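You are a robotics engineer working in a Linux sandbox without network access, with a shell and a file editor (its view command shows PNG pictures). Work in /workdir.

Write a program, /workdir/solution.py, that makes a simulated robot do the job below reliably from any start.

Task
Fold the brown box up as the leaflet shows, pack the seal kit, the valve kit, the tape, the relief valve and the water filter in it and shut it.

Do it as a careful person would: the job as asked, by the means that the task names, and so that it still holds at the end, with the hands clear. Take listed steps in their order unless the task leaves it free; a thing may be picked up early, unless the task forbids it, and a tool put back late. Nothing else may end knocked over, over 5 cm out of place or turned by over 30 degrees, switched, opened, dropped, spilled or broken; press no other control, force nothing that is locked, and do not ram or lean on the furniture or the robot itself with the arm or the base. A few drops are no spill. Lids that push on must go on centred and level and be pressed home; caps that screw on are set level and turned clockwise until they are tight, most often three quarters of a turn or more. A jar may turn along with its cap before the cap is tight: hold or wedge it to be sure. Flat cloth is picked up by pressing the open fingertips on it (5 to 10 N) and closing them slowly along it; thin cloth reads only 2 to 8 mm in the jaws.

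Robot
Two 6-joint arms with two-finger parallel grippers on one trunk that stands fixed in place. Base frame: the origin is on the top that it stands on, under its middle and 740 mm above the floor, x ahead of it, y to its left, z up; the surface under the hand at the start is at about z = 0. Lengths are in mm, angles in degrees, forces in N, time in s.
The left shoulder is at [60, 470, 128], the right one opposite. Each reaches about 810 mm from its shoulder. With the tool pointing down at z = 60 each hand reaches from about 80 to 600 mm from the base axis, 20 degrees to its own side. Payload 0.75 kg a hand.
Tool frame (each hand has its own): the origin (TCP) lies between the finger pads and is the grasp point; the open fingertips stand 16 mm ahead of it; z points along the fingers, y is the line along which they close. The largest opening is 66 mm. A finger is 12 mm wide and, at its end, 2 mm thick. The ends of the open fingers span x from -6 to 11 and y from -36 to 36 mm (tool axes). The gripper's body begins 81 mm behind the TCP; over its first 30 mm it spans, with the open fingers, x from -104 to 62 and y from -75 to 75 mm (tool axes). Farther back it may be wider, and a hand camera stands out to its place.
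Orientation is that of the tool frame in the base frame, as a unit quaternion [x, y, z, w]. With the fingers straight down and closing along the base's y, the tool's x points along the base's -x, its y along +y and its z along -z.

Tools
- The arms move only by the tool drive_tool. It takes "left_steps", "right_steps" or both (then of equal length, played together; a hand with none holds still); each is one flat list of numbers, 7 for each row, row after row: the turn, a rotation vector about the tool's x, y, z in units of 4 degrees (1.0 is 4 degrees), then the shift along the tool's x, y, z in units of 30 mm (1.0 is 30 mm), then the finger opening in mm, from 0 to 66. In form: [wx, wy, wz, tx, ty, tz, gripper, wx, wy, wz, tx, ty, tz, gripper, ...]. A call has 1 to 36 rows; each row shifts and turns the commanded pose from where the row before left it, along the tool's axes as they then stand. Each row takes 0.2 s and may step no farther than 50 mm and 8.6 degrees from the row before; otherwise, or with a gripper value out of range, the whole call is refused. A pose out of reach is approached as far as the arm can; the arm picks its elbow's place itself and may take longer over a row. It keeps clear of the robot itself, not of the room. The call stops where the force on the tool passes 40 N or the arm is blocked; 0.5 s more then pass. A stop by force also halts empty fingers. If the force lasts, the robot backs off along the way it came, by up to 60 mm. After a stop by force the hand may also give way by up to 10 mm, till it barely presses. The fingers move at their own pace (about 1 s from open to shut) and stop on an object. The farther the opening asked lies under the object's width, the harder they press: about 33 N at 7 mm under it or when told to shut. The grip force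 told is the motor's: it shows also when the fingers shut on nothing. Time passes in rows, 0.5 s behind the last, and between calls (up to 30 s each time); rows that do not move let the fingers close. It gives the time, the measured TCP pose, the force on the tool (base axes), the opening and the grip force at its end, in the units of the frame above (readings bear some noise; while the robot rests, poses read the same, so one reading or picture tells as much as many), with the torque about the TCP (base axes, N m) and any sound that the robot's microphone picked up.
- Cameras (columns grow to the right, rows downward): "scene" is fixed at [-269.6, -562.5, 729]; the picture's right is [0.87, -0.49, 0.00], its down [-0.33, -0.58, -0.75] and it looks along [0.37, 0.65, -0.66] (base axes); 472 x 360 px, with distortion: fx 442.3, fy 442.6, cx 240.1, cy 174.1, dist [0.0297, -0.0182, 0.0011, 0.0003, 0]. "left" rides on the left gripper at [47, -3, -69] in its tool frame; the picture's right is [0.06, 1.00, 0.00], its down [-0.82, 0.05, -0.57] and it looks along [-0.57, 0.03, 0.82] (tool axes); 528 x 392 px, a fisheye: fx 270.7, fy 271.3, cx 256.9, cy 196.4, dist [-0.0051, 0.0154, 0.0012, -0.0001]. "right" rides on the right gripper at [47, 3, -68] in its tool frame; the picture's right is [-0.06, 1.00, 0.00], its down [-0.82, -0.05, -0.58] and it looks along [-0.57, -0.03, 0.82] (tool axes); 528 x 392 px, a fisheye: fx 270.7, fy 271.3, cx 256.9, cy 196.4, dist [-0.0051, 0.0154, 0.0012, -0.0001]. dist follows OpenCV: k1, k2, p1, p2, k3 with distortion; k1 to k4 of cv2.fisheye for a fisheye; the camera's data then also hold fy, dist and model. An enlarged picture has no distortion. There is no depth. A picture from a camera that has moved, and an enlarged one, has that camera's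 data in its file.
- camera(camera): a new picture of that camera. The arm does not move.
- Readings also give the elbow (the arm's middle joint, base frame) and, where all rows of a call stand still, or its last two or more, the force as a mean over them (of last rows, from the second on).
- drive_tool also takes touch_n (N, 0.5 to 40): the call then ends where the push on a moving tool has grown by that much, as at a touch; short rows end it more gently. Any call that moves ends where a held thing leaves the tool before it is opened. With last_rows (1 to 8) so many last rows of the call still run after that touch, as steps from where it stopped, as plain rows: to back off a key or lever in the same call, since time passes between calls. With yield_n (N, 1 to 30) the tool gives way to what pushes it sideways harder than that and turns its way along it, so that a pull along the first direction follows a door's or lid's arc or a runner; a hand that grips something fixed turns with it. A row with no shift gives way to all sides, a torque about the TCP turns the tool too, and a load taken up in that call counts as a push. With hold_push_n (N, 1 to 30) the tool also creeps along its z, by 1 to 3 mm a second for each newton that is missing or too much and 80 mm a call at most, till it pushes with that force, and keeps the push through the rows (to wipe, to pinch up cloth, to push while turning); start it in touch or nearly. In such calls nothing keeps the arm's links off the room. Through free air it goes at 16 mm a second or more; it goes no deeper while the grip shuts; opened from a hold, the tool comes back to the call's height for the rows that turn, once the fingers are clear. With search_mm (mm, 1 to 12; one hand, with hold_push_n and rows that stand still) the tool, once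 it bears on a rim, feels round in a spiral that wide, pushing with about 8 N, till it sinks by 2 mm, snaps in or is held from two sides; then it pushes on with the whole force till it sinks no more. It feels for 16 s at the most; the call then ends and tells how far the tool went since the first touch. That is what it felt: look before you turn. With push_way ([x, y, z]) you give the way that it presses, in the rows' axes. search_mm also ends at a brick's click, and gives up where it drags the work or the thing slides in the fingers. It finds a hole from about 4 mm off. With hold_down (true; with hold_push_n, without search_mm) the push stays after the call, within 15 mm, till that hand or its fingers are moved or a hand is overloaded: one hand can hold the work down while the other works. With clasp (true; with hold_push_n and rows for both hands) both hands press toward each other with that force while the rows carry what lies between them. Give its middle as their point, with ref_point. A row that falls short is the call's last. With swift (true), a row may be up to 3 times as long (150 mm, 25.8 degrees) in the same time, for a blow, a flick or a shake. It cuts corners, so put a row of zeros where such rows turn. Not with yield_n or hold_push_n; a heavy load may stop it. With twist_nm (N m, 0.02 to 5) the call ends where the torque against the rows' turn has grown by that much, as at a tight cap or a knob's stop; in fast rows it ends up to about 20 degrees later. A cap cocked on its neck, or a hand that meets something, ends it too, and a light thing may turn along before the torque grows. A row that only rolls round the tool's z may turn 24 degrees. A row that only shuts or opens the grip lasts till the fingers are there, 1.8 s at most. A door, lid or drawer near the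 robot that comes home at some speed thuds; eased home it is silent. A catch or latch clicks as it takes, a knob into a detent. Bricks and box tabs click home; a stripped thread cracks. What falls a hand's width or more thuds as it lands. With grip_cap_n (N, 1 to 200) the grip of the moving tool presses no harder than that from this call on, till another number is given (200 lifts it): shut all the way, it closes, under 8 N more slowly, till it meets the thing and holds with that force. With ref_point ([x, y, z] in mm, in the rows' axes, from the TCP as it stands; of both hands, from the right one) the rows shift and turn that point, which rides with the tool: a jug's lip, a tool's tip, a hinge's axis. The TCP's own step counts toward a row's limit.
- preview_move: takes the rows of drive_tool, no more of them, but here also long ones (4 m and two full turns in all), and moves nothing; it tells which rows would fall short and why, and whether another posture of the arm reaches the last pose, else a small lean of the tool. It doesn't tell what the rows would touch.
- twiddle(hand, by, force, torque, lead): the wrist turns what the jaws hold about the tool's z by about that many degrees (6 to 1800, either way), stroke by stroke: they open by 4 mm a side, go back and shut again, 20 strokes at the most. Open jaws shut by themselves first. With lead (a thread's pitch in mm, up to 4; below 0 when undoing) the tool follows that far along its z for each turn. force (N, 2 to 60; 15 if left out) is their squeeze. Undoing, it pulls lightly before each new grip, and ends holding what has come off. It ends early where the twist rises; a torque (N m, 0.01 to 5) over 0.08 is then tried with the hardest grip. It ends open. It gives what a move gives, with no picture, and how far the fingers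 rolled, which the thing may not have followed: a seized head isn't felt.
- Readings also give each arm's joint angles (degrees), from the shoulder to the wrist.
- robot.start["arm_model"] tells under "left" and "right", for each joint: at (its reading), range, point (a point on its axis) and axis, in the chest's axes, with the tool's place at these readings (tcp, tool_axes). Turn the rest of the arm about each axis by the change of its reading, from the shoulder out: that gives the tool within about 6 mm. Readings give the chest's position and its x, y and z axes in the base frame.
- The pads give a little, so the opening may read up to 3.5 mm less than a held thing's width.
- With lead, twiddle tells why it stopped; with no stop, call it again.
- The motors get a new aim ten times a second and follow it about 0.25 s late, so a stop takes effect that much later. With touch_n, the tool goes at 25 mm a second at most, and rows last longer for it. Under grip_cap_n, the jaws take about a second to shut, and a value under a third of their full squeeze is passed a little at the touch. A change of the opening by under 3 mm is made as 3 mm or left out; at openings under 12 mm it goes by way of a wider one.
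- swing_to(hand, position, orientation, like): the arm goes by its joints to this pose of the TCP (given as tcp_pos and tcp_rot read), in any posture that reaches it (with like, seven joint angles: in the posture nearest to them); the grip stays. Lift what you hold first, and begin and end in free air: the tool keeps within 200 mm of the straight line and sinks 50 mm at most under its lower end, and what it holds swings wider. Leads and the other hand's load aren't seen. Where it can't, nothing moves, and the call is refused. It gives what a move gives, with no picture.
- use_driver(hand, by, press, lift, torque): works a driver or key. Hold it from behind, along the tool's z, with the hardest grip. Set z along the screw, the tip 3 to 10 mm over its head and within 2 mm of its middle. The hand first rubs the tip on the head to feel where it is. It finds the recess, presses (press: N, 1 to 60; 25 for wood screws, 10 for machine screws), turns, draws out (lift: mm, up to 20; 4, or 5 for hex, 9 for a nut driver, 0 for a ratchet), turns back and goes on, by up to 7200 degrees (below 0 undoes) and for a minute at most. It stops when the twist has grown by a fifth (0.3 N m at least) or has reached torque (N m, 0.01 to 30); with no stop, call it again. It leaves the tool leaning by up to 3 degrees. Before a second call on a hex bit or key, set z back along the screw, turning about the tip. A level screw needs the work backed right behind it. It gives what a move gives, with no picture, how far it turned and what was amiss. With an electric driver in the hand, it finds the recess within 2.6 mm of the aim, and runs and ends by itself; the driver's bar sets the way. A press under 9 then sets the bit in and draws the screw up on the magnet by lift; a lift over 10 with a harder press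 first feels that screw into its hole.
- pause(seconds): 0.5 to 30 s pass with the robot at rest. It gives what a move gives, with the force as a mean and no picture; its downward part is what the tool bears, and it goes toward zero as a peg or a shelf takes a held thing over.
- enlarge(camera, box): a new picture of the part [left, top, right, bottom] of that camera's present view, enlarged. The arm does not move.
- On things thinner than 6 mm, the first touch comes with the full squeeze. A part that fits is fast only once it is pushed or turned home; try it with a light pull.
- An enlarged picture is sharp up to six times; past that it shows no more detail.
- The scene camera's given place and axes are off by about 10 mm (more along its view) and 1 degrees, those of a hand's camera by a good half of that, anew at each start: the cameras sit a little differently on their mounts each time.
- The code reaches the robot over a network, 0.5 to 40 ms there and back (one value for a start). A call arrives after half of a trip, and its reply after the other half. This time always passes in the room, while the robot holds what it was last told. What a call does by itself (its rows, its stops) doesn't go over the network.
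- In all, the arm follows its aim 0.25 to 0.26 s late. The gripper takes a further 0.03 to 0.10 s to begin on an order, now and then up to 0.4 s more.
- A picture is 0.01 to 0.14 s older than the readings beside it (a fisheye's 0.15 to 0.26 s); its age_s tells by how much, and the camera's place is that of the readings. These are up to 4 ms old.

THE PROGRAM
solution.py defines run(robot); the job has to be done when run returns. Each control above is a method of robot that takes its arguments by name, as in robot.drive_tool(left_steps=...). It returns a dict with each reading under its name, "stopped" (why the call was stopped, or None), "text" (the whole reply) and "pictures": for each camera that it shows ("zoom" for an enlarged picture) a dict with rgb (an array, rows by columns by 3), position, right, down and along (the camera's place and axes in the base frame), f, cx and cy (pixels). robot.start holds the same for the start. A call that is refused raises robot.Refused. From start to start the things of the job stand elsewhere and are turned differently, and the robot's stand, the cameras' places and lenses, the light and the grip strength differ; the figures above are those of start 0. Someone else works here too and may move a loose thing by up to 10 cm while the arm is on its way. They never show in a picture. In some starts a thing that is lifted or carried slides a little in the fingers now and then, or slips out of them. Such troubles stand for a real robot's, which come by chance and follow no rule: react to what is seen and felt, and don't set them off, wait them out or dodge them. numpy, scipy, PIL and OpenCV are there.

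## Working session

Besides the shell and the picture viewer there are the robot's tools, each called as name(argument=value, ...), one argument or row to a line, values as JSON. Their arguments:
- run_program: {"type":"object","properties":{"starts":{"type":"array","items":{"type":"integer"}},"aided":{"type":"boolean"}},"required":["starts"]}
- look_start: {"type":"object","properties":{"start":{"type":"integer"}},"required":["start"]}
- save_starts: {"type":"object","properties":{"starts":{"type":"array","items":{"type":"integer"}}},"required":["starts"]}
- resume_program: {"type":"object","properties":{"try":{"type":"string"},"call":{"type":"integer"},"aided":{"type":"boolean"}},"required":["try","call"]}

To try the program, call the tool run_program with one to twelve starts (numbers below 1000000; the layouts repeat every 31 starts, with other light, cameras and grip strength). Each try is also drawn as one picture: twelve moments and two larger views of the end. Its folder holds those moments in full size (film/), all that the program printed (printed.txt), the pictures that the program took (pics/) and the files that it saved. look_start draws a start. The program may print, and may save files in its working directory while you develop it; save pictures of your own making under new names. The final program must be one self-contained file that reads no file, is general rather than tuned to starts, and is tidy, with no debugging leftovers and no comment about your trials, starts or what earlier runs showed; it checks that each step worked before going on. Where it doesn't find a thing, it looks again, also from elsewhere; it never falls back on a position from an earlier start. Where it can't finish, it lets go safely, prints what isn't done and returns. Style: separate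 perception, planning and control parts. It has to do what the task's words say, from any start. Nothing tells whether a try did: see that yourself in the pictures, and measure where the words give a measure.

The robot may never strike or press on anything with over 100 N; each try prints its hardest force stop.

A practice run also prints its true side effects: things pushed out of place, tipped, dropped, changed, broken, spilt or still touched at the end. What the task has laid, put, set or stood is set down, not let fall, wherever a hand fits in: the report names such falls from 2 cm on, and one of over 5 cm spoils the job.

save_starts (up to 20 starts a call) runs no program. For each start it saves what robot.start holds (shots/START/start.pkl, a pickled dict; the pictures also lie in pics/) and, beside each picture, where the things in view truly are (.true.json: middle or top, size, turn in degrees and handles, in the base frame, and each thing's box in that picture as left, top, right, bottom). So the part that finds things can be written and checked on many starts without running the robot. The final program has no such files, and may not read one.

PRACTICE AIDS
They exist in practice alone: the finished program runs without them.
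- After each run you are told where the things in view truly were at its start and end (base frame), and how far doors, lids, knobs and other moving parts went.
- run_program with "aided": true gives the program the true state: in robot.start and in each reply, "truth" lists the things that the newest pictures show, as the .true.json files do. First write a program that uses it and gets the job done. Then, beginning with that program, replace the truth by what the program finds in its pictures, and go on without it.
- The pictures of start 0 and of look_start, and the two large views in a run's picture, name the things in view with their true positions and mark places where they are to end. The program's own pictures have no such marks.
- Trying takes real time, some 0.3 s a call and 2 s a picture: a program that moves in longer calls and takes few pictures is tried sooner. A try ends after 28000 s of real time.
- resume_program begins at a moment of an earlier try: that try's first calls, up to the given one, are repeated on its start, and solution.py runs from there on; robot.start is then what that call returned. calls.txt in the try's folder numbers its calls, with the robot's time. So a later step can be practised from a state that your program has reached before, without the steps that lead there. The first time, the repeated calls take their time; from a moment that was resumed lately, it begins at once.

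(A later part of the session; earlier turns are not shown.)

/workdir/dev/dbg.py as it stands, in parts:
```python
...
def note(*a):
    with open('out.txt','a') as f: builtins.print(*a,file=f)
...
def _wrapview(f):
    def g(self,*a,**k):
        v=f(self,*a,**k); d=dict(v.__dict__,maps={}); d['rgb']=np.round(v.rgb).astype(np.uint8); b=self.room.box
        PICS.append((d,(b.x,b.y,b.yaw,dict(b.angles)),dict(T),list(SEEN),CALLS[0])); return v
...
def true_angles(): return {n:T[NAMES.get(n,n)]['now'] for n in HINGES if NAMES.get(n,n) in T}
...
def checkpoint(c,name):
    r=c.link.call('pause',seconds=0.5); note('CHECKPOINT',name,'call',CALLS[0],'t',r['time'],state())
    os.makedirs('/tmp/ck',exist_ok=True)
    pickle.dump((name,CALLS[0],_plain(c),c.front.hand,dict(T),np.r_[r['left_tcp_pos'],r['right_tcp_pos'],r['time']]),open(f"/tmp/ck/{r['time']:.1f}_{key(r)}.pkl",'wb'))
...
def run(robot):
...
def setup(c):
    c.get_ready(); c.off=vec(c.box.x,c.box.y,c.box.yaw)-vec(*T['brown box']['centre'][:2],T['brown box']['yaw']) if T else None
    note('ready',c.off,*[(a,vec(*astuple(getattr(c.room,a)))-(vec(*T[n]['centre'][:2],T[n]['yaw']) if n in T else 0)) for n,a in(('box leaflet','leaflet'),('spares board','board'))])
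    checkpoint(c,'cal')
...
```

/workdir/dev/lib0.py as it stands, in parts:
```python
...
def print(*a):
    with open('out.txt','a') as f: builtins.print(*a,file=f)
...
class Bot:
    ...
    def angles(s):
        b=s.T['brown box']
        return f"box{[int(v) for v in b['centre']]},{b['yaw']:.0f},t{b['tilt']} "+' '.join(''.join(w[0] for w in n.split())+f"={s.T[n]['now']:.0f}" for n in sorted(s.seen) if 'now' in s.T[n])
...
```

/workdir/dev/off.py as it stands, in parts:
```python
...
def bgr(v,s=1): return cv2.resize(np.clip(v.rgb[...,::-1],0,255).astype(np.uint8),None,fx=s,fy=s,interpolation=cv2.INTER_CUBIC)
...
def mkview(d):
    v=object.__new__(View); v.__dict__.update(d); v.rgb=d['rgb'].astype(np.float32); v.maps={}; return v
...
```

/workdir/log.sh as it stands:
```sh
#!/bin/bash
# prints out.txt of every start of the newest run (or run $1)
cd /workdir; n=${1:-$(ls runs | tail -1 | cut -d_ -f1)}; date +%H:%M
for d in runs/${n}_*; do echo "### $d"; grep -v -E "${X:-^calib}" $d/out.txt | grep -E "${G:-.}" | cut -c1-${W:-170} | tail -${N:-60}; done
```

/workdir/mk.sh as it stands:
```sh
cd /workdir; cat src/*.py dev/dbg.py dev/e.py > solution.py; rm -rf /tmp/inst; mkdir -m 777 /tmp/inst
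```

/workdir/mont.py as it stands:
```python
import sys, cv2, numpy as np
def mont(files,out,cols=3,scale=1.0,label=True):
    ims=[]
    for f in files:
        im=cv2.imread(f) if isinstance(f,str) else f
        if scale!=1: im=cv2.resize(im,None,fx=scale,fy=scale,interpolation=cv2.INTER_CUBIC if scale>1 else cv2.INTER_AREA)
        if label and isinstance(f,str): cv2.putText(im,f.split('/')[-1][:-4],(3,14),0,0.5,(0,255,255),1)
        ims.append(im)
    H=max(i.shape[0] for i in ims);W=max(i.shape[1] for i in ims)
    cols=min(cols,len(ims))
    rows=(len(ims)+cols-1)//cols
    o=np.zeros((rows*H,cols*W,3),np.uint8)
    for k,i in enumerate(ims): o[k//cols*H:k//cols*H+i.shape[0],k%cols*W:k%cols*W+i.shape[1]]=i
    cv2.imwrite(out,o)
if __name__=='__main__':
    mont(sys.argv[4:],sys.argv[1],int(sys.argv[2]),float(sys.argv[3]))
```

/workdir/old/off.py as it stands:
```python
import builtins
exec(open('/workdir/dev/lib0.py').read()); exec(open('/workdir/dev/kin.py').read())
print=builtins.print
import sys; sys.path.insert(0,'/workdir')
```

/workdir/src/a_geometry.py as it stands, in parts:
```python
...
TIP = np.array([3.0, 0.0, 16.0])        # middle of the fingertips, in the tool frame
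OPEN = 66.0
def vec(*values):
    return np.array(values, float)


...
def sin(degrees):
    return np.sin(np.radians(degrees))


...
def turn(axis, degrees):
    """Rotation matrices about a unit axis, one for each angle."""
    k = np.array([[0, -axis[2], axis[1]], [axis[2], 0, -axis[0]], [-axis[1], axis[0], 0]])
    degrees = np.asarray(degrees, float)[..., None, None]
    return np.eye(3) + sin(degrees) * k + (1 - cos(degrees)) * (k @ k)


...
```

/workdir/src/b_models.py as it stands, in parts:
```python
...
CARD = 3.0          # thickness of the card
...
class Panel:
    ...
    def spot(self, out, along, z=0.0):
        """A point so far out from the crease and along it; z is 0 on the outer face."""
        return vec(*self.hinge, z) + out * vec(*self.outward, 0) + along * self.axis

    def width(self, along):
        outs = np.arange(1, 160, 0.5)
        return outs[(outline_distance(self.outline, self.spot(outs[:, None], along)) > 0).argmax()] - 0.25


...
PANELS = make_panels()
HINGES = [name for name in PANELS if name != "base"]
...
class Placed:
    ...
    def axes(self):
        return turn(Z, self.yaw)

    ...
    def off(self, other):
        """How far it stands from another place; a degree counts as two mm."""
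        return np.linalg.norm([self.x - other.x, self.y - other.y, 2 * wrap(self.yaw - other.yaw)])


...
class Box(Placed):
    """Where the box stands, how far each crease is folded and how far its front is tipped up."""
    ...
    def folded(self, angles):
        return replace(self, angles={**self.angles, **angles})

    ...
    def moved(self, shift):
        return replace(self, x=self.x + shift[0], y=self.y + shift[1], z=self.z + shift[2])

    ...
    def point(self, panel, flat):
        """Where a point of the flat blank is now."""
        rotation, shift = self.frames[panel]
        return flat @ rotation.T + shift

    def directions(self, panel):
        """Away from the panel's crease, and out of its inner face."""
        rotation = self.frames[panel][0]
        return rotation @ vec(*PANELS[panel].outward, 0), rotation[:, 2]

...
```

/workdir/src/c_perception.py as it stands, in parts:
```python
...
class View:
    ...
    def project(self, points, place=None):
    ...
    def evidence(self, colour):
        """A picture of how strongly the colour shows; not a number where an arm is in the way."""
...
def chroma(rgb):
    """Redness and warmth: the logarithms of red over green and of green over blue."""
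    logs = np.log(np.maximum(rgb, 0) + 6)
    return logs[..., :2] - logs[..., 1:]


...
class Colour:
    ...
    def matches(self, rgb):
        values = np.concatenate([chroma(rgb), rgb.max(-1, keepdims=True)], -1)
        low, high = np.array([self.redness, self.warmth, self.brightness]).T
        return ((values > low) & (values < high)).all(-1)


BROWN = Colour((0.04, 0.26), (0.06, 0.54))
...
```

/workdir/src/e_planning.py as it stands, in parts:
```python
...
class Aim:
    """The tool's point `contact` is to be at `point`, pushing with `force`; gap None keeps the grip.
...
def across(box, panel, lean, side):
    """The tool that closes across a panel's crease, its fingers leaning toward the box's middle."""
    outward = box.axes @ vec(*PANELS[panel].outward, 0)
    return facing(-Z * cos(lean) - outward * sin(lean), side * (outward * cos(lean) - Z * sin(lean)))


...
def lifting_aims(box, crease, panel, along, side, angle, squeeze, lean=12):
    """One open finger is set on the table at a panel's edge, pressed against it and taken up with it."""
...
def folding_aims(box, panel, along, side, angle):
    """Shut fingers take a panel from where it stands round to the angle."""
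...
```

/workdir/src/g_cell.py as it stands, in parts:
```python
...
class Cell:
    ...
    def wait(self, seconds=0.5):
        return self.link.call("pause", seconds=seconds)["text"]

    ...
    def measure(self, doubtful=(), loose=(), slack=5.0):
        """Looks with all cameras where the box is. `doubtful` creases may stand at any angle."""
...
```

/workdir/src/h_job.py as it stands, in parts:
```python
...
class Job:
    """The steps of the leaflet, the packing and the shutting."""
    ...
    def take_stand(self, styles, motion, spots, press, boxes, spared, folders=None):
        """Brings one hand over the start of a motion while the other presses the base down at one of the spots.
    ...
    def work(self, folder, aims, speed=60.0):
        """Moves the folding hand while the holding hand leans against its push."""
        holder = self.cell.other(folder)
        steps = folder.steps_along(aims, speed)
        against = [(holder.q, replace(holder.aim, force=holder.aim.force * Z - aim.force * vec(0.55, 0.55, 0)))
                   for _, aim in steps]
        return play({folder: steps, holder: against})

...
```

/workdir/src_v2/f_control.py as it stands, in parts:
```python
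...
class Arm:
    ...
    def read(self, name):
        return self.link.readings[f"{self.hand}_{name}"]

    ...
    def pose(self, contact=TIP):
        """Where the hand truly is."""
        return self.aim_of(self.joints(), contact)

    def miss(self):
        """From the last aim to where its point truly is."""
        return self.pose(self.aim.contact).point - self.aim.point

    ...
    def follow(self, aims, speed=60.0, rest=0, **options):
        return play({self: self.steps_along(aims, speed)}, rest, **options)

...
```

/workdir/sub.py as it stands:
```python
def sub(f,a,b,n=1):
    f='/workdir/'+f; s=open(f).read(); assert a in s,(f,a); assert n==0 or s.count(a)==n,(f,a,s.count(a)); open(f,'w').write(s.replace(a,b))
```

```bash
cd /workdir
cat > dev/e.py <<'E'
def exp(c,at):
    if at is None: setup(c)
    j=Job(c); name=f"{j.far} side"
    def motion(style):
        aims=lifting_aims(j.box,name,name,*style,48,(20,17))[::4]+folding_aims(j.box.folded({name:24}),name,*style,156)[:4:3]
        return [aims[0].moved(28*Z)]+aims
    spots=[PANELS[name].spot(-i,a,CARD) for i in (90,105) for a in (-15,0,15)]
    f,(along,side)=j.take_stand(list(itertools.product((0,-15,15),(1,-1))),motion,spots,28,[j.box],[])
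    checkpoint(c,'held')
    V=dict(base=dict(level=1),p18=dict(press=18),p5=dict(press=4),l0=dict(lean=0,press=16),l24=dict(lean=24,press=16),fast=dict(press=16,speed=50),
           s27=dict(press=14,sq=27),s13=dict(press=14,sq=13),yaw=dict(press=16,yaw=15),tilt=dict(press=16,tilt=10),l5=dict(lean=5,press=16))
    for rep in range(2):
      for tag,v in V.items():
        v={**dict(lean=12,press=10,sq=20,speed=15,level=0,yaw=0,tilt=0),**v}
        box=j.box; edge=PANELS[name].spot(PANELS[name].width(along),along); start=box.point(name,edge); o=box.axes@vec(*PANELS[name].outward,0)
        tool=turn(o,v['tilt'])@turn(Z,v['yaw'])@across(box,name,v['lean'],side)
        down=Aim(start,tool,OPEN,-v['press']*Z-v['sq']*o,TIP+side*OPEN/2*Y,10)
        a0=down.moved(6*o,force=-10*Z,speed=15)
        f.follow([a0.moved(5*Z),a0]); lv=np.clip(f.miss()[2],-2,3)*Z; z0=f.miss()[2]; F0=f.read('wrist_force')[2]
        j.work(f,[replace(down,point=down.point+lv)]); z1=f.miss()[2]; F1=f.read('wrist_force')[2]; a1=true_angles()[name]
        aims=[]
        for b in (6,12):
            bent=box.folded({name:b}); out,inner=bent.directions(name)
            aims.append(replace(down,point=bent.point(name,edge)+lv,force=b/20*4*inner-v['sq']*out,speed=v['speed']))
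        j.work(f,aims); z2=f.pose(down.contact).point[2]-z0; a2=true_angles()[name]; c.wait(1); a3=true_angles()[name]; z3=f.pose(down.contact).point[2]-z0
        note(f"{tag:5} z0 {z0:.1f} F{F0:.0f} dz {z1-z0:.1f} F{F1:.0f} a{a1:.1f} | z {z2:.1f} slip {z2-53*sin(a2):.1f} {z3-53*sin(a3):.1f}")
        if a3>3: j.work(f,[replace(down,point=down.point+lv,speed=30),a0.moved(6*o+Z),a0.moved(6*o+12*Z)])
        else: j.work(f,[aims[-1].moved(10*Z),a0.moved(6*o+20*Z)])
      c.measure()
E
./mk.sh
```

```text
(no output)
```

run_program(
  starts=[49,100,105],
  aided=true,
)

```text
start 49: the program ran to its end; ended at 244 s after 135 calls; force stops 0; side effects: kit box is still touched; kit box right side is still touched; picture: runs/060_start49/film.png
truly, at the start (base frame, mm): brown box middle [60.0, 172.0, 2.0], turned -20.0 degrees; seal kit middle [13.0, -190.0, 22.0], turned -8.0 degrees; brown box inside top [60.0, 174.0, 3.0], turned -20.0 degrees; valve kit middle [3.0, -289.0, 22.0], turned -3.0 degrees; tape middle [112.0, -200.0, 21.0], turned -96.0 degrees; relief valve middle [107.0, -300.0, 23.0], turned -96.0 degrees; water filter middle [197.0, -259.0, 23.0], turned -6.0 degrees; box leaflet middle [395.0, 110.0, 133.0], turned -97.0 degrees; brown box right front ear middle [149.0, 26.0, 2.0], turned to -0.0 degrees (shut 90.0, open 0.0); brown box right side middle [185.0, 128.0, 2.0], turned to 0.0 degrees (shut 90.0, open 0.0); brown box right back ear middle [221.0, 229.0, 2.0], turned to 0.0 degrees (shut 90.0, open 0.0); brown box front wall middle [23.0, 70.0, 2.0], turned to -0.0 degrees (shut 90.0, open 0.0); brown box wall top middle [13.0, 42.0, 2.0], turned to -0.0 degrees (shut 90.0, open 0.0); spares board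 middle [92.0, -248.0, 6.0], turned -96.0 degrees; brown box inner wall middle [3.0, 14.0, 2.0], turned to 0.0 degrees (shut 90.0, open 0.0); brown box back wall middle [96.0, 274.0, 2.0], turned to -0.0 degrees (shut 90.0, open 0.0)
truly, at the end (base frame, mm): brown box middle [45.0, 173.0, 2.0], turned -14.0 degrees; seal kit middle [13.0, -190.0, 22.0], turned -8.0 degrees; brown box inside top [45.0, 175.0, 3.0], turned -14.0 degrees; valve kit middle [3.0, -289.0, 22.0], turned -3.0 degrees; tape middle [112.0, -200.0, 21.0], turned -96.0 degrees; relief valve middle [107.0, -300.0, 23.0], turned -96.0 degrees; water filter middle [197.0, -259.0, 23.0], turned -6.0 degrees; brown box right side middle [174.0, 141.0, 2.0], turned to 0.3 degrees (shut 90.0, open 0.0); brown box front wall middle [18.0, 68.0, 2.0], turned to 0.1 degrees (shut 90.0, open 0.0); brown box right back ear middle [200.0, 245.0, 2.0], turned to 0.3 degrees (shut 90.0, open 0.0); brown box right front ear middle [148.0, 37.0, 2.0], turned to 0.3 degrees (shut 90.0, open 0.0); brown box wall top middle [11.0, 39.0, 2.0], turned to -0.0 degrees (shut 90.0, open 0.0); brown box back wall middle [71.0, 278.0, 2.0], turned to 0.0 degrees (shut 90.0, open 0.0); brown box inner wall middle [4.0, 11.0, 2.0], turned to -0.0 degrees (shut 90.0, open 0.0); brown box left side middle [-84.0, 206.0, 2.0], turned to 0.3 degrees (shut 90.0, open 0.0); brown box left front ear middle [-110.0, 102.0, 2.0], turned to 0.3 degrees (shut 90.0, open 0.0)
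truly, parts that move: brown box right front ear turns from 90 (shut) to 0 (open) degrees: -0 at the start, -0 to 0.4 on the way, 0.3 at the end; brown box right side turns from 90 (shut) to 0 (open) degrees: 0 at the start, 0 to 14.8 on the way, 0.3 at the end; brown box right back ear turns from 90 (shut) to 0 (open) degrees: 0 at the start, 0 to 0.4 on the way, 0.3 at the end; brown box front wall turns from 90 (shut) to 0 (open) degrees: -0 at the start, -0 to 0.4 on the way, 0.1 at the end; brown box wall top turns from 90 (shut) to 0 (open) degrees: -0 at the start, -0 to -0 on the way, -0 at the end; brown box inner wall turns from 90 (shut) to 0 (open) degrees: 0 at the start, 0 to 0 on the way, -0 at the end; brown box back wall turns from 90 (shut) to 0 (open) degrees: -0 at the start, -0 to 0.1 on the way, 0 at the end; brown box right lid wing turns from 90 (shut) to 0 (open) degrees: 0 at the start, 0 to 0 on the way, 0 at the end

start 100: the program ran to its end; ended at 225 s after 121 calls; force stops 0; side effects: kit box is still touched; kit box right side is still touched; picture: runs/060_start100/film.png
truly, at the start (base frame, mm): brown box middle [32.0, 149.0, 2.0], turned 0.0 degrees; seal kit middle [20.0, -194.0, 22.0], turned -12.0 degrees; brown box inside top [32.0, 151.0, 3.0], turned 0.0 degrees; valve kit middle [4.0, -292.0, 22.0], turned -7.0 degrees; tape middle [119.0, -210.0, 21.0], turned -100.0 degrees; relief valve middle [107.0, -310.0, 23.0], turned -100.0 degrees; water filter middle [199.0, -275.0, 23.0], turned -10.0 degrees; brown box right lid wing middle [155.0, 364.0, 2.0], turned to 0.0 degrees (shut 90.0, open 0.0); spares board middle [96.0, -257.0, 6.0], turned -100.0 degrees; brown box right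 back ear middle [165.0, 257.0, 2.0], turned to 0.0 degrees (shut 90.0, open 0.0); orange t-shirt middle [616.0, -284.0, 46.0], its own corners (two of the hem, then the upper outer ends) [[518.0, -241.0, 2.0], [550.0, -260.0, 1.0], [520.0, -324.0, 30.0], [520.0, -309.0, 4.0]], the middle of its top edge [675.0, -305.0, 79.0], 12% lying open; brown box lid middle [33.0, 361.0, 2.0], turned to 0.0 degrees (shut 90.0, open 0.0)
truly, at the end (base frame, mm): brown box middle [22.0, 144.0, 2.0], turned 6.0 degrees; seal kit middle [20.0, -194.0, 22.0], turned -12.0 degrees; brown box inside top [21.0, 146.0, 3.0], turned 6.0 degrees; valve kit middle [4.0, -292.0, 22.0], turned -7.0 degrees; relief valve middle [107.0, -310.0, 23.0], turned -100.0 degrees; water filter middle [199.0, -275.0, 23.0], turned -10.0 degrees; brown box right side middle [154.0, 158.0, 2.0], turned to 1.2 degrees (shut 90.0, open 0.0); brown box right back ear middle [143.0, 265.0, 2.0], turned to 0.4 degrees (shut 90.0, open 0.0); brown box front wall middle [33.0, 36.0, 2.0], turned to 0.1 degrees (shut 90.0, open 0.0); brown box right front ear middle [165.0, 51.0, 2.0], turned to 0.2 degrees (shut 90.0, open 0.0); brown box back wall middle [11.0, 252.0, 2.0], turned to 0.1 degrees (shut 90.0, open 0.0); brown box wall top middle [36.0, 7.0, 2.0], turned to -0.0 degrees (shut 90.0, open 0.0); brown box inner wall middle [39.0, -23.0, 2.0], turned to -0.0 degrees (shut 90.0, open 0.0); brown box left side middle [-111.0, 131.0, 2.0], turned to 0.1 degrees (shut 90.0, open 0.0); brown box left front ear middle [-100.0, 24.0, 2.0], turned to 0.2 degrees (shut 90.0, open 0.0); brown box right lid wing middle [122.0, 370.0, 2.0], turned to 0.0 degrees (shut 90.0, open 0.0)
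truly, parts that move: brown box right lid wing turns from 90 (shut) to 0 (open) degrees: 0 at the start, 0 to 0 on the way, 0 at the end; brown box right back ear turns from 90 (shut) to 0 (open) degrees: 0 at the start, 0 to 0.4 on the way, 0.4 at the end; brown box lid turns from 90 (shut) to 0 (open) degrees: 0 at the start, 0 to 0 on the way, 0 at the end; brown box right side turns from 90 (shut) to 0 (open) degrees: 0 at the start, 0 to 14.5 on the way, 1.2 at the end; brown box back wall turns from 90 (shut) to 0 (open) degrees: -0 at the start, -0 to 0.1 on the way, 0.1 at the end; brown box right front ear turns from 90 (shut) to 0 (open) degrees: -0 at the start, -0 to 0.2 on the way, 0.2 at the end; brown box front wall turns from 90 (shut) to 0 (open) degrees: -0 at the start, -0 to 0.3 on the way, 0.1 at the end; brown box left back ear turns from 90 (shut) to 0 (open) degrees: 0 at the start, 0 to 0 on the way, 0 at the end

start 105: the program ran to its end; ended at 270 s after 162 calls; force stops 0; side effects: kit box is still touched; picture: runs/060_start105/film.png
truly, at the start (base frame, mm): brown box middle [67.0, 179.0, 2.0], turned 26.0 degrees; seal kit middle [10.0, -130.0, 22.0], turned -8.0 degrees; brown box inside top [67.0, 181.0, 3.0], turned 26.0 degrees; valve kit middle [1.0, -230.0, 22.0], turned -3.0 degrees; tape middle [110.0, -140.0, 21.0], turned -96.0 degrees; relief valve middle [105.0, -240.0, 23.0], turned -96.0 degrees; water filter middle [195.0, -198.0, 23.0], turned -6.0 degrees; box leaflet middle [372.0, -34.0, 133.0], turned -93.0 degrees; brown box inner wall middle [140.0, 28.0, 2.0], turned to -0.0 degrees (shut 90.0, open 0.0); brown box right front ear middle [234.0, 140.0, 2.0], turned to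 -0.0 degrees (shut 90.0, open 0.0); brown box wall top middle [127.0, 55.0, 2.0], turned to -0.0 degrees (shut 90.0, open 0.0); brown box front wall middle [114.0, 82.0, 2.0], turned to -0.0 degrees (shut 90.0, open 0.0); spares board middle [90.0, -188.0, 6.0], turned -96.0 degrees; brown box right side middle [187.0, 237.0, 2.0], turned to 0.0 degrees (shut 90.0, open 0.0); orange t-shirt middle [616.0, -284.0, 46.0], its own corners (two of the hem, then the upper outer ends) [[518.0, -241.0, 2.0], [550.0, -260.0, 1.0], [520.0, -324.0, 30.0], [520.0, -309.0, 4.0]], the middle of its top edge [675.0, -305.0, 79.0], 12% lying open; brown box left side middle [-53.0, 122.0, 2.0], turned to 0.0 degrees (shut 90.0, open 0.0)
truly, at the end (base frame, mm): brown box middle [56.0, 159.0, 2.0], turned 33.0 degrees; seal kit middle [10.0, -130.0, 22.0], turned -8.0 degrees; brown box inside top [55.0, 160.0, 3.0], turned 33.0 degrees; valve kit middle [1.0, -230.0, 22.0], turned -3.0 degrees; tape middle [110.0, -140.0, 21.0], turned -96.0 degrees; relief valve middle [105.0, -240.0, 23.0], turned -96.0 degrees; water filter middle [195.0, -198.0, 23.0], turned -6.0 degrees; brown box right side middle [167.0, 232.0, 2.0], turned to 0.7 degrees (shut 90.0, open 0.0); brown box right front ear middle [226.0, 142.0, 2.0], turned to 0.3 degrees (shut 90.0, open 0.0); brown box front wall middle [115.0, 68.0, 2.0], turned to 0.6 degrees (shut 90.0, open 0.0); brown box wall top middle [132.0, 43.0, 2.0], turned to -0.0 degrees (shut 90.0, open 0.0); brown box back wall middle [-3.0, 250.0, 2.0], turned to 0.0 degrees (shut 90.0, open 0.0); brown box right back ear middle [109.0, 322.0, 2.0], turned to 0.1 degrees (shut 90.0, open 0.0); brown box inner wall middle [148.0, 19.0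, 2.0], turned to -0.0 degrees (shut 90.0, open 0.0); brown box left side middle [-56.0, 86.0, 2.0], turned to 0.2 degrees (shut 90.0, open 0.0); brown box left back ear middle [-114.0, 176.0, 2.0], turned to 0.4 degrees (shut 90.0, open 0.0)
truly, parts that move: brown box inner wall turns from 90 (shut) to 0 (open) degrees: -0 at the start, -0 to -0 on the way, -0 at the end; brown box right front ear turns from 90 (shut) to 0 (open) degrees: -0 at the start, -0 to 0.3 on the way, 0.3 at the end; brown box wall top turns from 90 (shut) to 0 (open) degrees: -0 at the start, -0 to -0 on the way, -0 at the end; brown box front wall turns from 90 (shut) to 0 (open) degrees: -0 at the start, -0 to 0.8 on the way, 0.6 at the end; brown box right side turns from 90 (shut) to 0 (open) degrees: 0 at the start, 0 to 14 on the way, 0.7 at the end; brown box left side turns from 90 (shut) to 0 (open) degrees: 0 at the start, 0 to 0.3 on the way, 0.2 at the end; brown box right back ear turns from 90 (shut) to 0 (open) degrees: 0 at the start, 0 to 0.1 on the way, 0.1 at the end; brown box back wall turns from 90 (shut) to 0 (open) degrees: -0 at the start, -0 to 0.1 on the way, 0 at the end
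```

```bash
cd /workdir && X='^(calib|ready|pair|CHECK|meas)' ./log.sh
```

```text
17:54
### runs/060_start100
base  z0 0.9 F11 dz -0.8 F-1 a0.0 | z 11.8 slip 0.2 0.2
p18   z0 1.1 F14 dz -0.9 F0 a0.0 | z 13.9 slip 13.8 13.9
p5    z0 0.9 F15 dz -0.8 F-3 a0.1 | z 12.1 slip 0.1 0.1
l0    z0 4.0 F20 dz -3.1 F3 a0.1 | z 6.9 slip 6.8 7.1
l24   z0 1.5 F13 dz -1.4 F2 a0.0 | z 14.0 slip 14.0 14.2
fast  z0 1.0 F15 dz -0.7 F1 a0.0 | z 12.8 slip 12.8 13.0
s27   z0 1.1 F13 dz -0.9 F1 a-0.0 | z 11.1 slip 0.1 0.1
s13   z0 1.0 F14 dz -0.8 F4 a0.1 | z 12.1 slip 11.6 12.6
yaw   z0 0.9 F11 dz -0.9 F2 a0.6 | z 5.6 slip 4.4 4.7
tilt  z0 1.9 F15 dz -1.7 F0 a1.2 | z 4.0 slip 2.9 3.5
l5    z0 0.7 F14 dz -0.3 F5 a1.2 | z 10.0 slip -0.6 -0.6
base  z0 0.9 F15 dz -0.7 F-1 a1.1 | z 11.9 slip -0.9 -0.8
p18   z0 1.0 F13 dz -0.8 F3 a1.1 | z 11.5 slip -0.8 -0.9
p5    z0 0.8 F15 dz -0.6 F-3 a1.2 | z 10.7 slip -0.6 -0.6
  ! ['left hand out of reach, approached as far as the arm can: row 4 (row 4: the arm would meet the other arm; short by 8.0 mm and 1.0 degrees)']
EXC play:1442 < work:1789 < exp:2427 < run:2351 <run_path>.Trouble: a move fell short
real 264 cpu 16 [22 144 6] rs=1
### runs/060_start105
base  z0 0.3 F12 dz 0.1 F-1 a0.0 | z 12.4 slip 0.6 13.4
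p18   z0 0.3 F16 dz -0.1 F2 a0.1 | z 10.7 slip 0.3 0.6
p5    z0 0.4 F16 dz -0.1 F-1 a0.1 | z 11.6 slip 0.2 0.1
l0    z0 3.0 F19 dz -2.8 F-2 a0.2 | z 12.0 slip 11.8 12.0
l24   z0 0.8 F11 dz -0.4 F2 a0.2 | z 13.0 slip 0.2 15.5
fast  z0 0.1 F13 dz 0.3 F-1 a0.0 | z 11.0 slip 0.5 0.5
s27   z0 0.6 F13 dz -0.5 F8 a0.2 | z 10.5 slip 0.1 0.1
s13   z0 0.2 F13 dz 0.2 F1 a0.0 | z 12.9 slip 12.8 13.1
yaw   z0 0.4 F12 dz -0.2 F2 a0.2 | z 10.9 slip -0.3 -0.2
tilt  z0 1.6 F15 dz -1.5 F6 a0.4 | z 11.8 slip -0.4 -0.4
l5    z0 0.2 F12 dz 0.1 F7 a0.4 | z 11.3 slip -0.1 -0.1
base  z0 0.4 F11 dz -0.3 F1 a0.3 | z 11.7 slip 0.1 0.1
p18   z0 0.5 F10 dz -0.5 F0 a0.2 | z 11.4 slip -0.1 -0.1
p5    z0 0.3 F9 dz -0.1 F0 a0.2 | z 11.8 slip 0.1 0.2
l0    z0 2.8 F20 dz -0.4 F-1 a0.6 | z 13.4 slip 12.8 13.1
l24   z0 0.8 F8 dz -0.6 F-1 a0.6 | z 12.1 slip 0.2 14.1
fast  z0 0.5 F12 dz -0.2 F2 a0.0 | z 12.5 slip 6.9 14.0
s27   z0 0.3 F13 dz 0.1 F4 a-0.0 | z 10.5 slip 0.3 0.4
s13   z0 0.4 F15 dz -0.0 F0 a0.1 | z 13.2 slip 12.4 12.7
yaw   z0 0.4 F18 dz 0.1 F8 a0.7 | z 10.2 slip -0.6 -0.7
tilt  z0 1.2 F16 dz -0.8 F0 a0.7 | z 11.0 slip -0.2 -0.1
l5    z0 0.1 F13 dz 0.2 F15 a0.8 | z 10.1 slip -0.4 -0.5
real 354 cpu 14 [56 159 33] front=1 rs=1
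### runs/060_start49
base  z0 0.7 F10 dz -0.5 F-3 a0.1 | z 11.9 slip 11.8 11.9
p18   z0 0.7 F12 dz -0.3 F2 a0.2 | z 12.7 slip 0.3 0.3
p5    z0 0.9 F12 dz 1.3 F-2 a2.4 | z 13.1 slip -0.1 -0.1
l0    z0 3.4 F20 dz -3.1 F1 a0.2 | z 3.4 slip 3.4 3.7
l24   z0 1.1 F12 dz -0.8 F0 a0.0 | z 13.3 slip 13.1 13.2
fast  z0 0.7 F14 dz -0.2 F2 a0.2 | z 12.1 slip 0.2 0.2
s27   z0 0.6 F14 dz -0.2 F0 a0.2 | z 12.2 slip 0.4 0.3
s13   z0 0.9 F14 dz -0.7 F3 a0.2 | z 9.9 slip 9.1 9.5
yaw   z0 0.8 F15 dz -0.8 F2 a0.9 | z 2.4 slip 1.5 1.9
tilt  z0 1.6 F12 dz -1.3 F5 a0.9 | z 4.2 slip 3.3 3.8
l5    z0 0.4 F15 dz -0.2 F2 a0.9 | z 3.4 slip 2.5 3.1
base  z0 0.8 F13 dz -0.7 F-3 a0.9 | z 11.0 slip -0.5 -0.4
p18   z0 0.9 F12 dz -0.6 F3 a1.3 | z 9.8 slip -1.2 -0.8
p5    z0 0.8 F14 dz -0.7 F-3 a1.3 | z 10.0 slip -0.9 -0.9
l0    z0 3.2 F21 dz -2.8 F1 a0.1 | z 2.7 slip 2.7 3.5
l24   z0 0.9 F14 dz -0.2 F3 a0.1 | z 12.2 slip 11.9 12.1
fast  z0 0.6 F13 dz -0.2 F3 a0.3 | z 11.1 slip 0.3 0.3
  ! ['left hand out of reach, approached as far as the arm can: row 2 (row 2: the arm would meet the other arm; short by 6.0 mm and 1.0 degrees)']
EXC play:1442 < work:1789 < exp:2432 < run:2351 <run_path>.Trouble: a move fell short
real 310 cpu 16 [45 173 -14] 
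```

```bash
cd /workdir
cat sub.py; cat > dev/t_lid.py <<'E'
exec(open('/workdir/dev/off.py').read())
NAMES={'front':'front wall','rim':'wall top','inner':'inner wall','back':'back wall','flap':'lid flap','left wing':'left lid wing','right wing':'right lid wing'}
def measures(run):
    LOG,P=pickle.load(open(f'/workdir/runs/{run}/log.pkl','rb'))
    for i in range(2,len(P)):
        if [p[0]['camera'] for p in P[i-2:i+1]]==['left','right','scene'] and P[i][4]-P[i-2][4]==2:
            T=P[i][2]; seen=set(sum((p[3] for p in P[i-2:i+1]),[]))
            yield P[i][4],[p[0] for p in P[i-2:i+1]],Box(*P[i][1]),{n:T[NAMES.get(n,n)]['now'] for n in HINGES if NAMES.get(n,n) in seen},T
E
cat > /tmp/a.py <<'E'
exec(open('/workdir/dev/t_lid.py').read())
fs=[]
for run,call in(('059_start109',464),('059_start100',504),('059_start105',323),('059_start143',339)):
    for n,V,b,ta,T in measures(run):
        if n==call:
            for k,d in enumerate(V):
                v=mkview(d); im=bgr(v); m=BROWN.matches(v.rgb); e=m&~cv2.erode(m.astype(np.uint8),np.ones((3,3))).astype(bool); im[e]=(0,0,255)
                f=f'/tmp/v{len(fs)}.png'; cv2.imwrite(f,cv2.resize(im,(480,360))); fs.append(f)
import subprocess; subprocess.run(['python3','/workdir/mont.py','/workdir/view/a.png','3','0.9']+fs)
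E
python3 /tmp/a.py
```

```text
def sub(f,a,b,n=1):
    f='/workdir/'+f; s=open(f).read(); assert a in s,(f,a); assert n==0 or s.count(a)==n,(f,a,s.count(a)); open(f,'w').write(s.replace(a,b))
```

View /workdir/view/a.png

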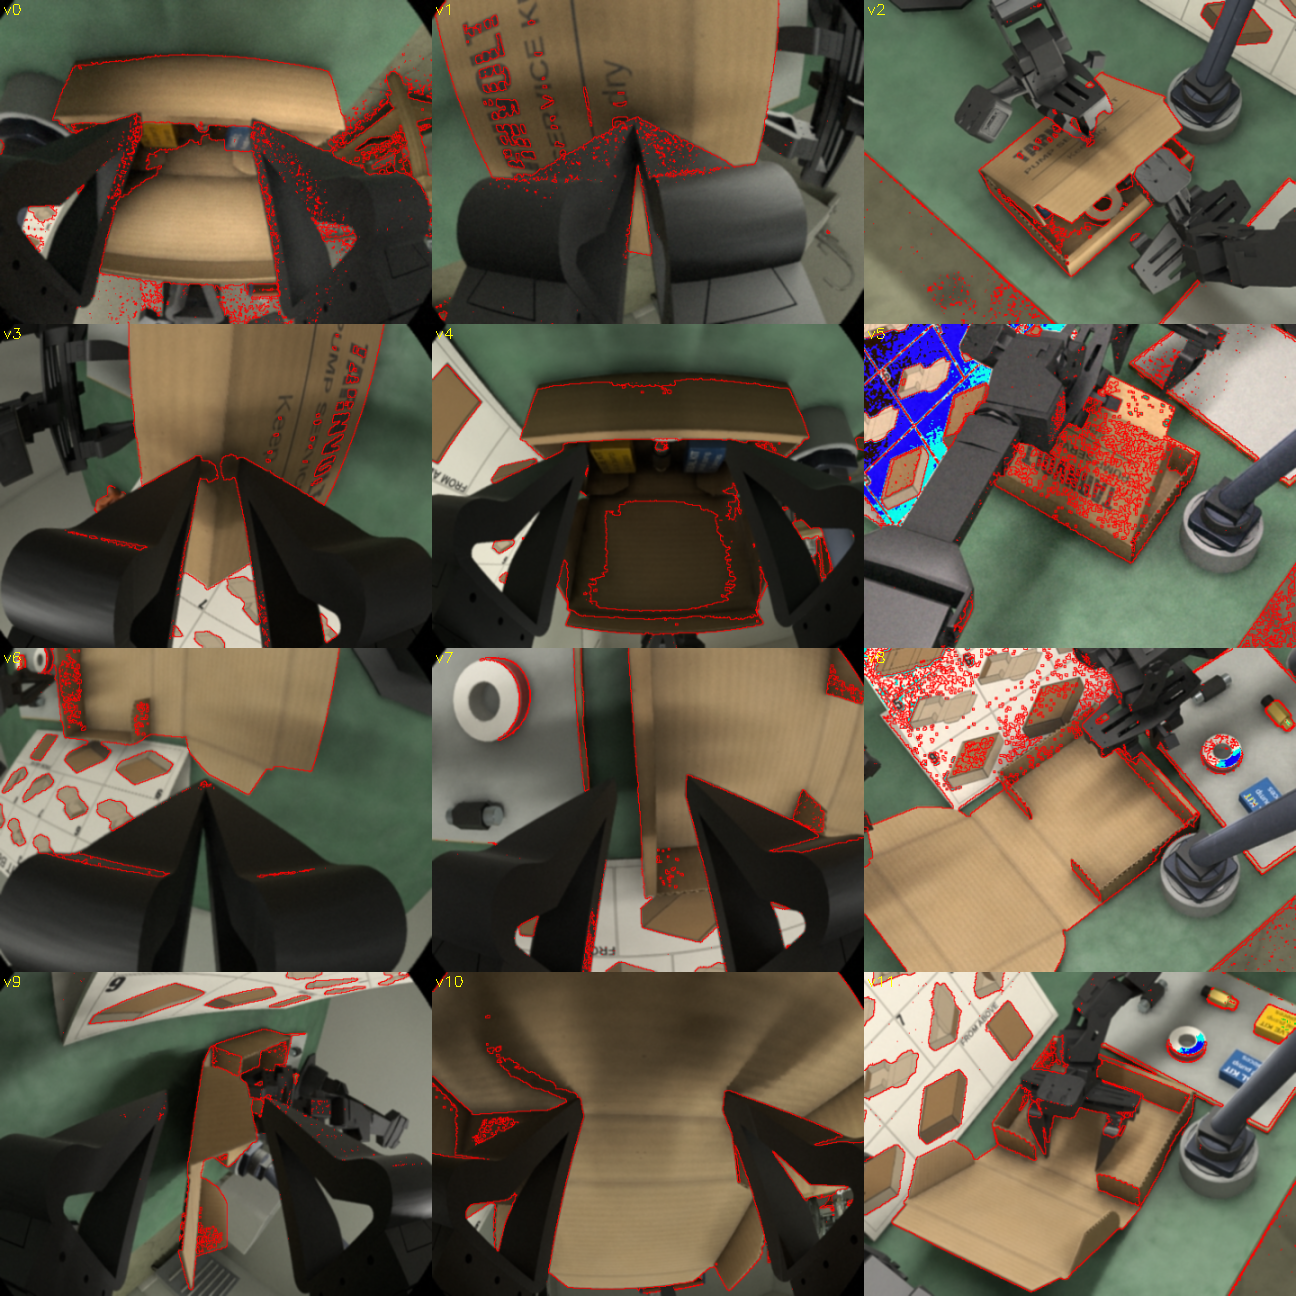

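```bash
cd /workdir && python3 - <<'E'
from sub import sub
sub('dev/dbg.py',"np.round(v.rgb).astype(np.uint8)","np.round(v.rgb*np.minimum(1,255/np.maximum(v.rgb.max(-1,keepdims=True),1))).astype(np.uint8)")
E
cat > /tmp/a.py <<'E'
exec(open('/workdir/dev/t_lid.py').read())
np.set_printoptions(precision=2)
RINGS={n:np.vstack([np.linspace((*a,1.5),(*b,1.5),1+int(np.hypot(*np.subtract(a,b))/25),endpoint=False) for a,b in zip(p.outline,np.roll(p.outline,-1,0))]) for n,p in PANELS.items()}
def sil(v,box):
    m=np.zeros(v.rgb.shape[:2],np.uint8)
    for n in PANELS: cv2.fillPoly(m,[np.clip(v.project(box.point(n,RINGS[n])),-3000,3000).round().astype(np.int32)],1)
    return m
for s in (49,62,100,105,109,143):
    out={}
    for n,V,b,ta,T in list(measures(f'059_start{s}'))[3:60:2]:
        if abs(b.angles['back']-ta.get('back',b.angles['back']))>8 or b.angles['flap']>30: continue
        for d in V:
            v=mkview(d); m=cv2.erode(sil(v,b.folded(ta)),np.ones((15,15))).astype(bool)&~cv2.dilate(np.isnan(v.evidence(BROWN)).astype(np.uint8),np.ones((15,15))).astype(bool)&(v.rgb.max(-1)>70)
            out.setdefault(v.camera,[]).append(chroma(v.rgb[m][::7]))
    print(s,*[f"{k[0]} r{np.percentile(np.vstack(c)[:,0],(3,50,97))} w{np.percentile(np.vstack(c)[:,1],(3,50,97))}" for k,c in out.items()])
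for n,V,b,ta,T in measures('059_start100'):
    if n==504: v=mkview(V[2]); h,w=v.rgb.shape[:2]; p=v.rgb[int(h*.35):int(h*.42),int(w*.58):int(w*.68)].reshape(-1,3); print(p.mean(0),np.percentile(chroma(p),(3,50,97),axis=0).T,h,w)
E
python3 /tmp/a.py
```

```text
49 l r[0.14 0.15 0.18] w[0.29 0.31 0.39] r r[0.12 0.14 0.17] w[0.28 0.32 0.36] s r[-0.02  0.16  0.21] w[-0.07  0.29  0.39]
62 l r[0.14 0.15 0.21] w[0.28 0.31 0.4 ] r r[0.14 0.16 0.2 ] w[0.27 0.31 0.36] s r[-0.07  0.16  0.25] w[-0.14  0.29  0.41]
100 l r[0.15 0.16 0.19] w[0.28 0.31 0.34] r r[0.14 0.16 0.19] w[0.29 0.32 0.37] s r[0.04 0.22 0.28] w[0.02 0.29 0.4 ]
105 l r[0.14 0.15 0.18] w[0.29 0.31 0.34] r r[0.15 0.17 0.22] w[0.28 0.31 0.36] s r[0.04 0.18 0.21] w[0.11 0.3  0.34]
109 l r[0.15 0.17 0.22] w[0.27 0.31 0.36] r r[0.13 0.15 0.19] w[0.29 0.31 0.36] s r[0.15 0.16 0.21] w[0.28 0.31 0.36]
143 l r[0.15 0.16 0.2 ] w[0.28 0.3  0.37] r r[0.13 0.15 0.19] w[0.28 0.31 0.37] s r[0.02 0.17 0.25] w[0.04 0.3  0.41]
[175.59 134.8   93.13] [[0.23 0.25 0.27]
 [0.32 0.35 0.38]] 357 472
```

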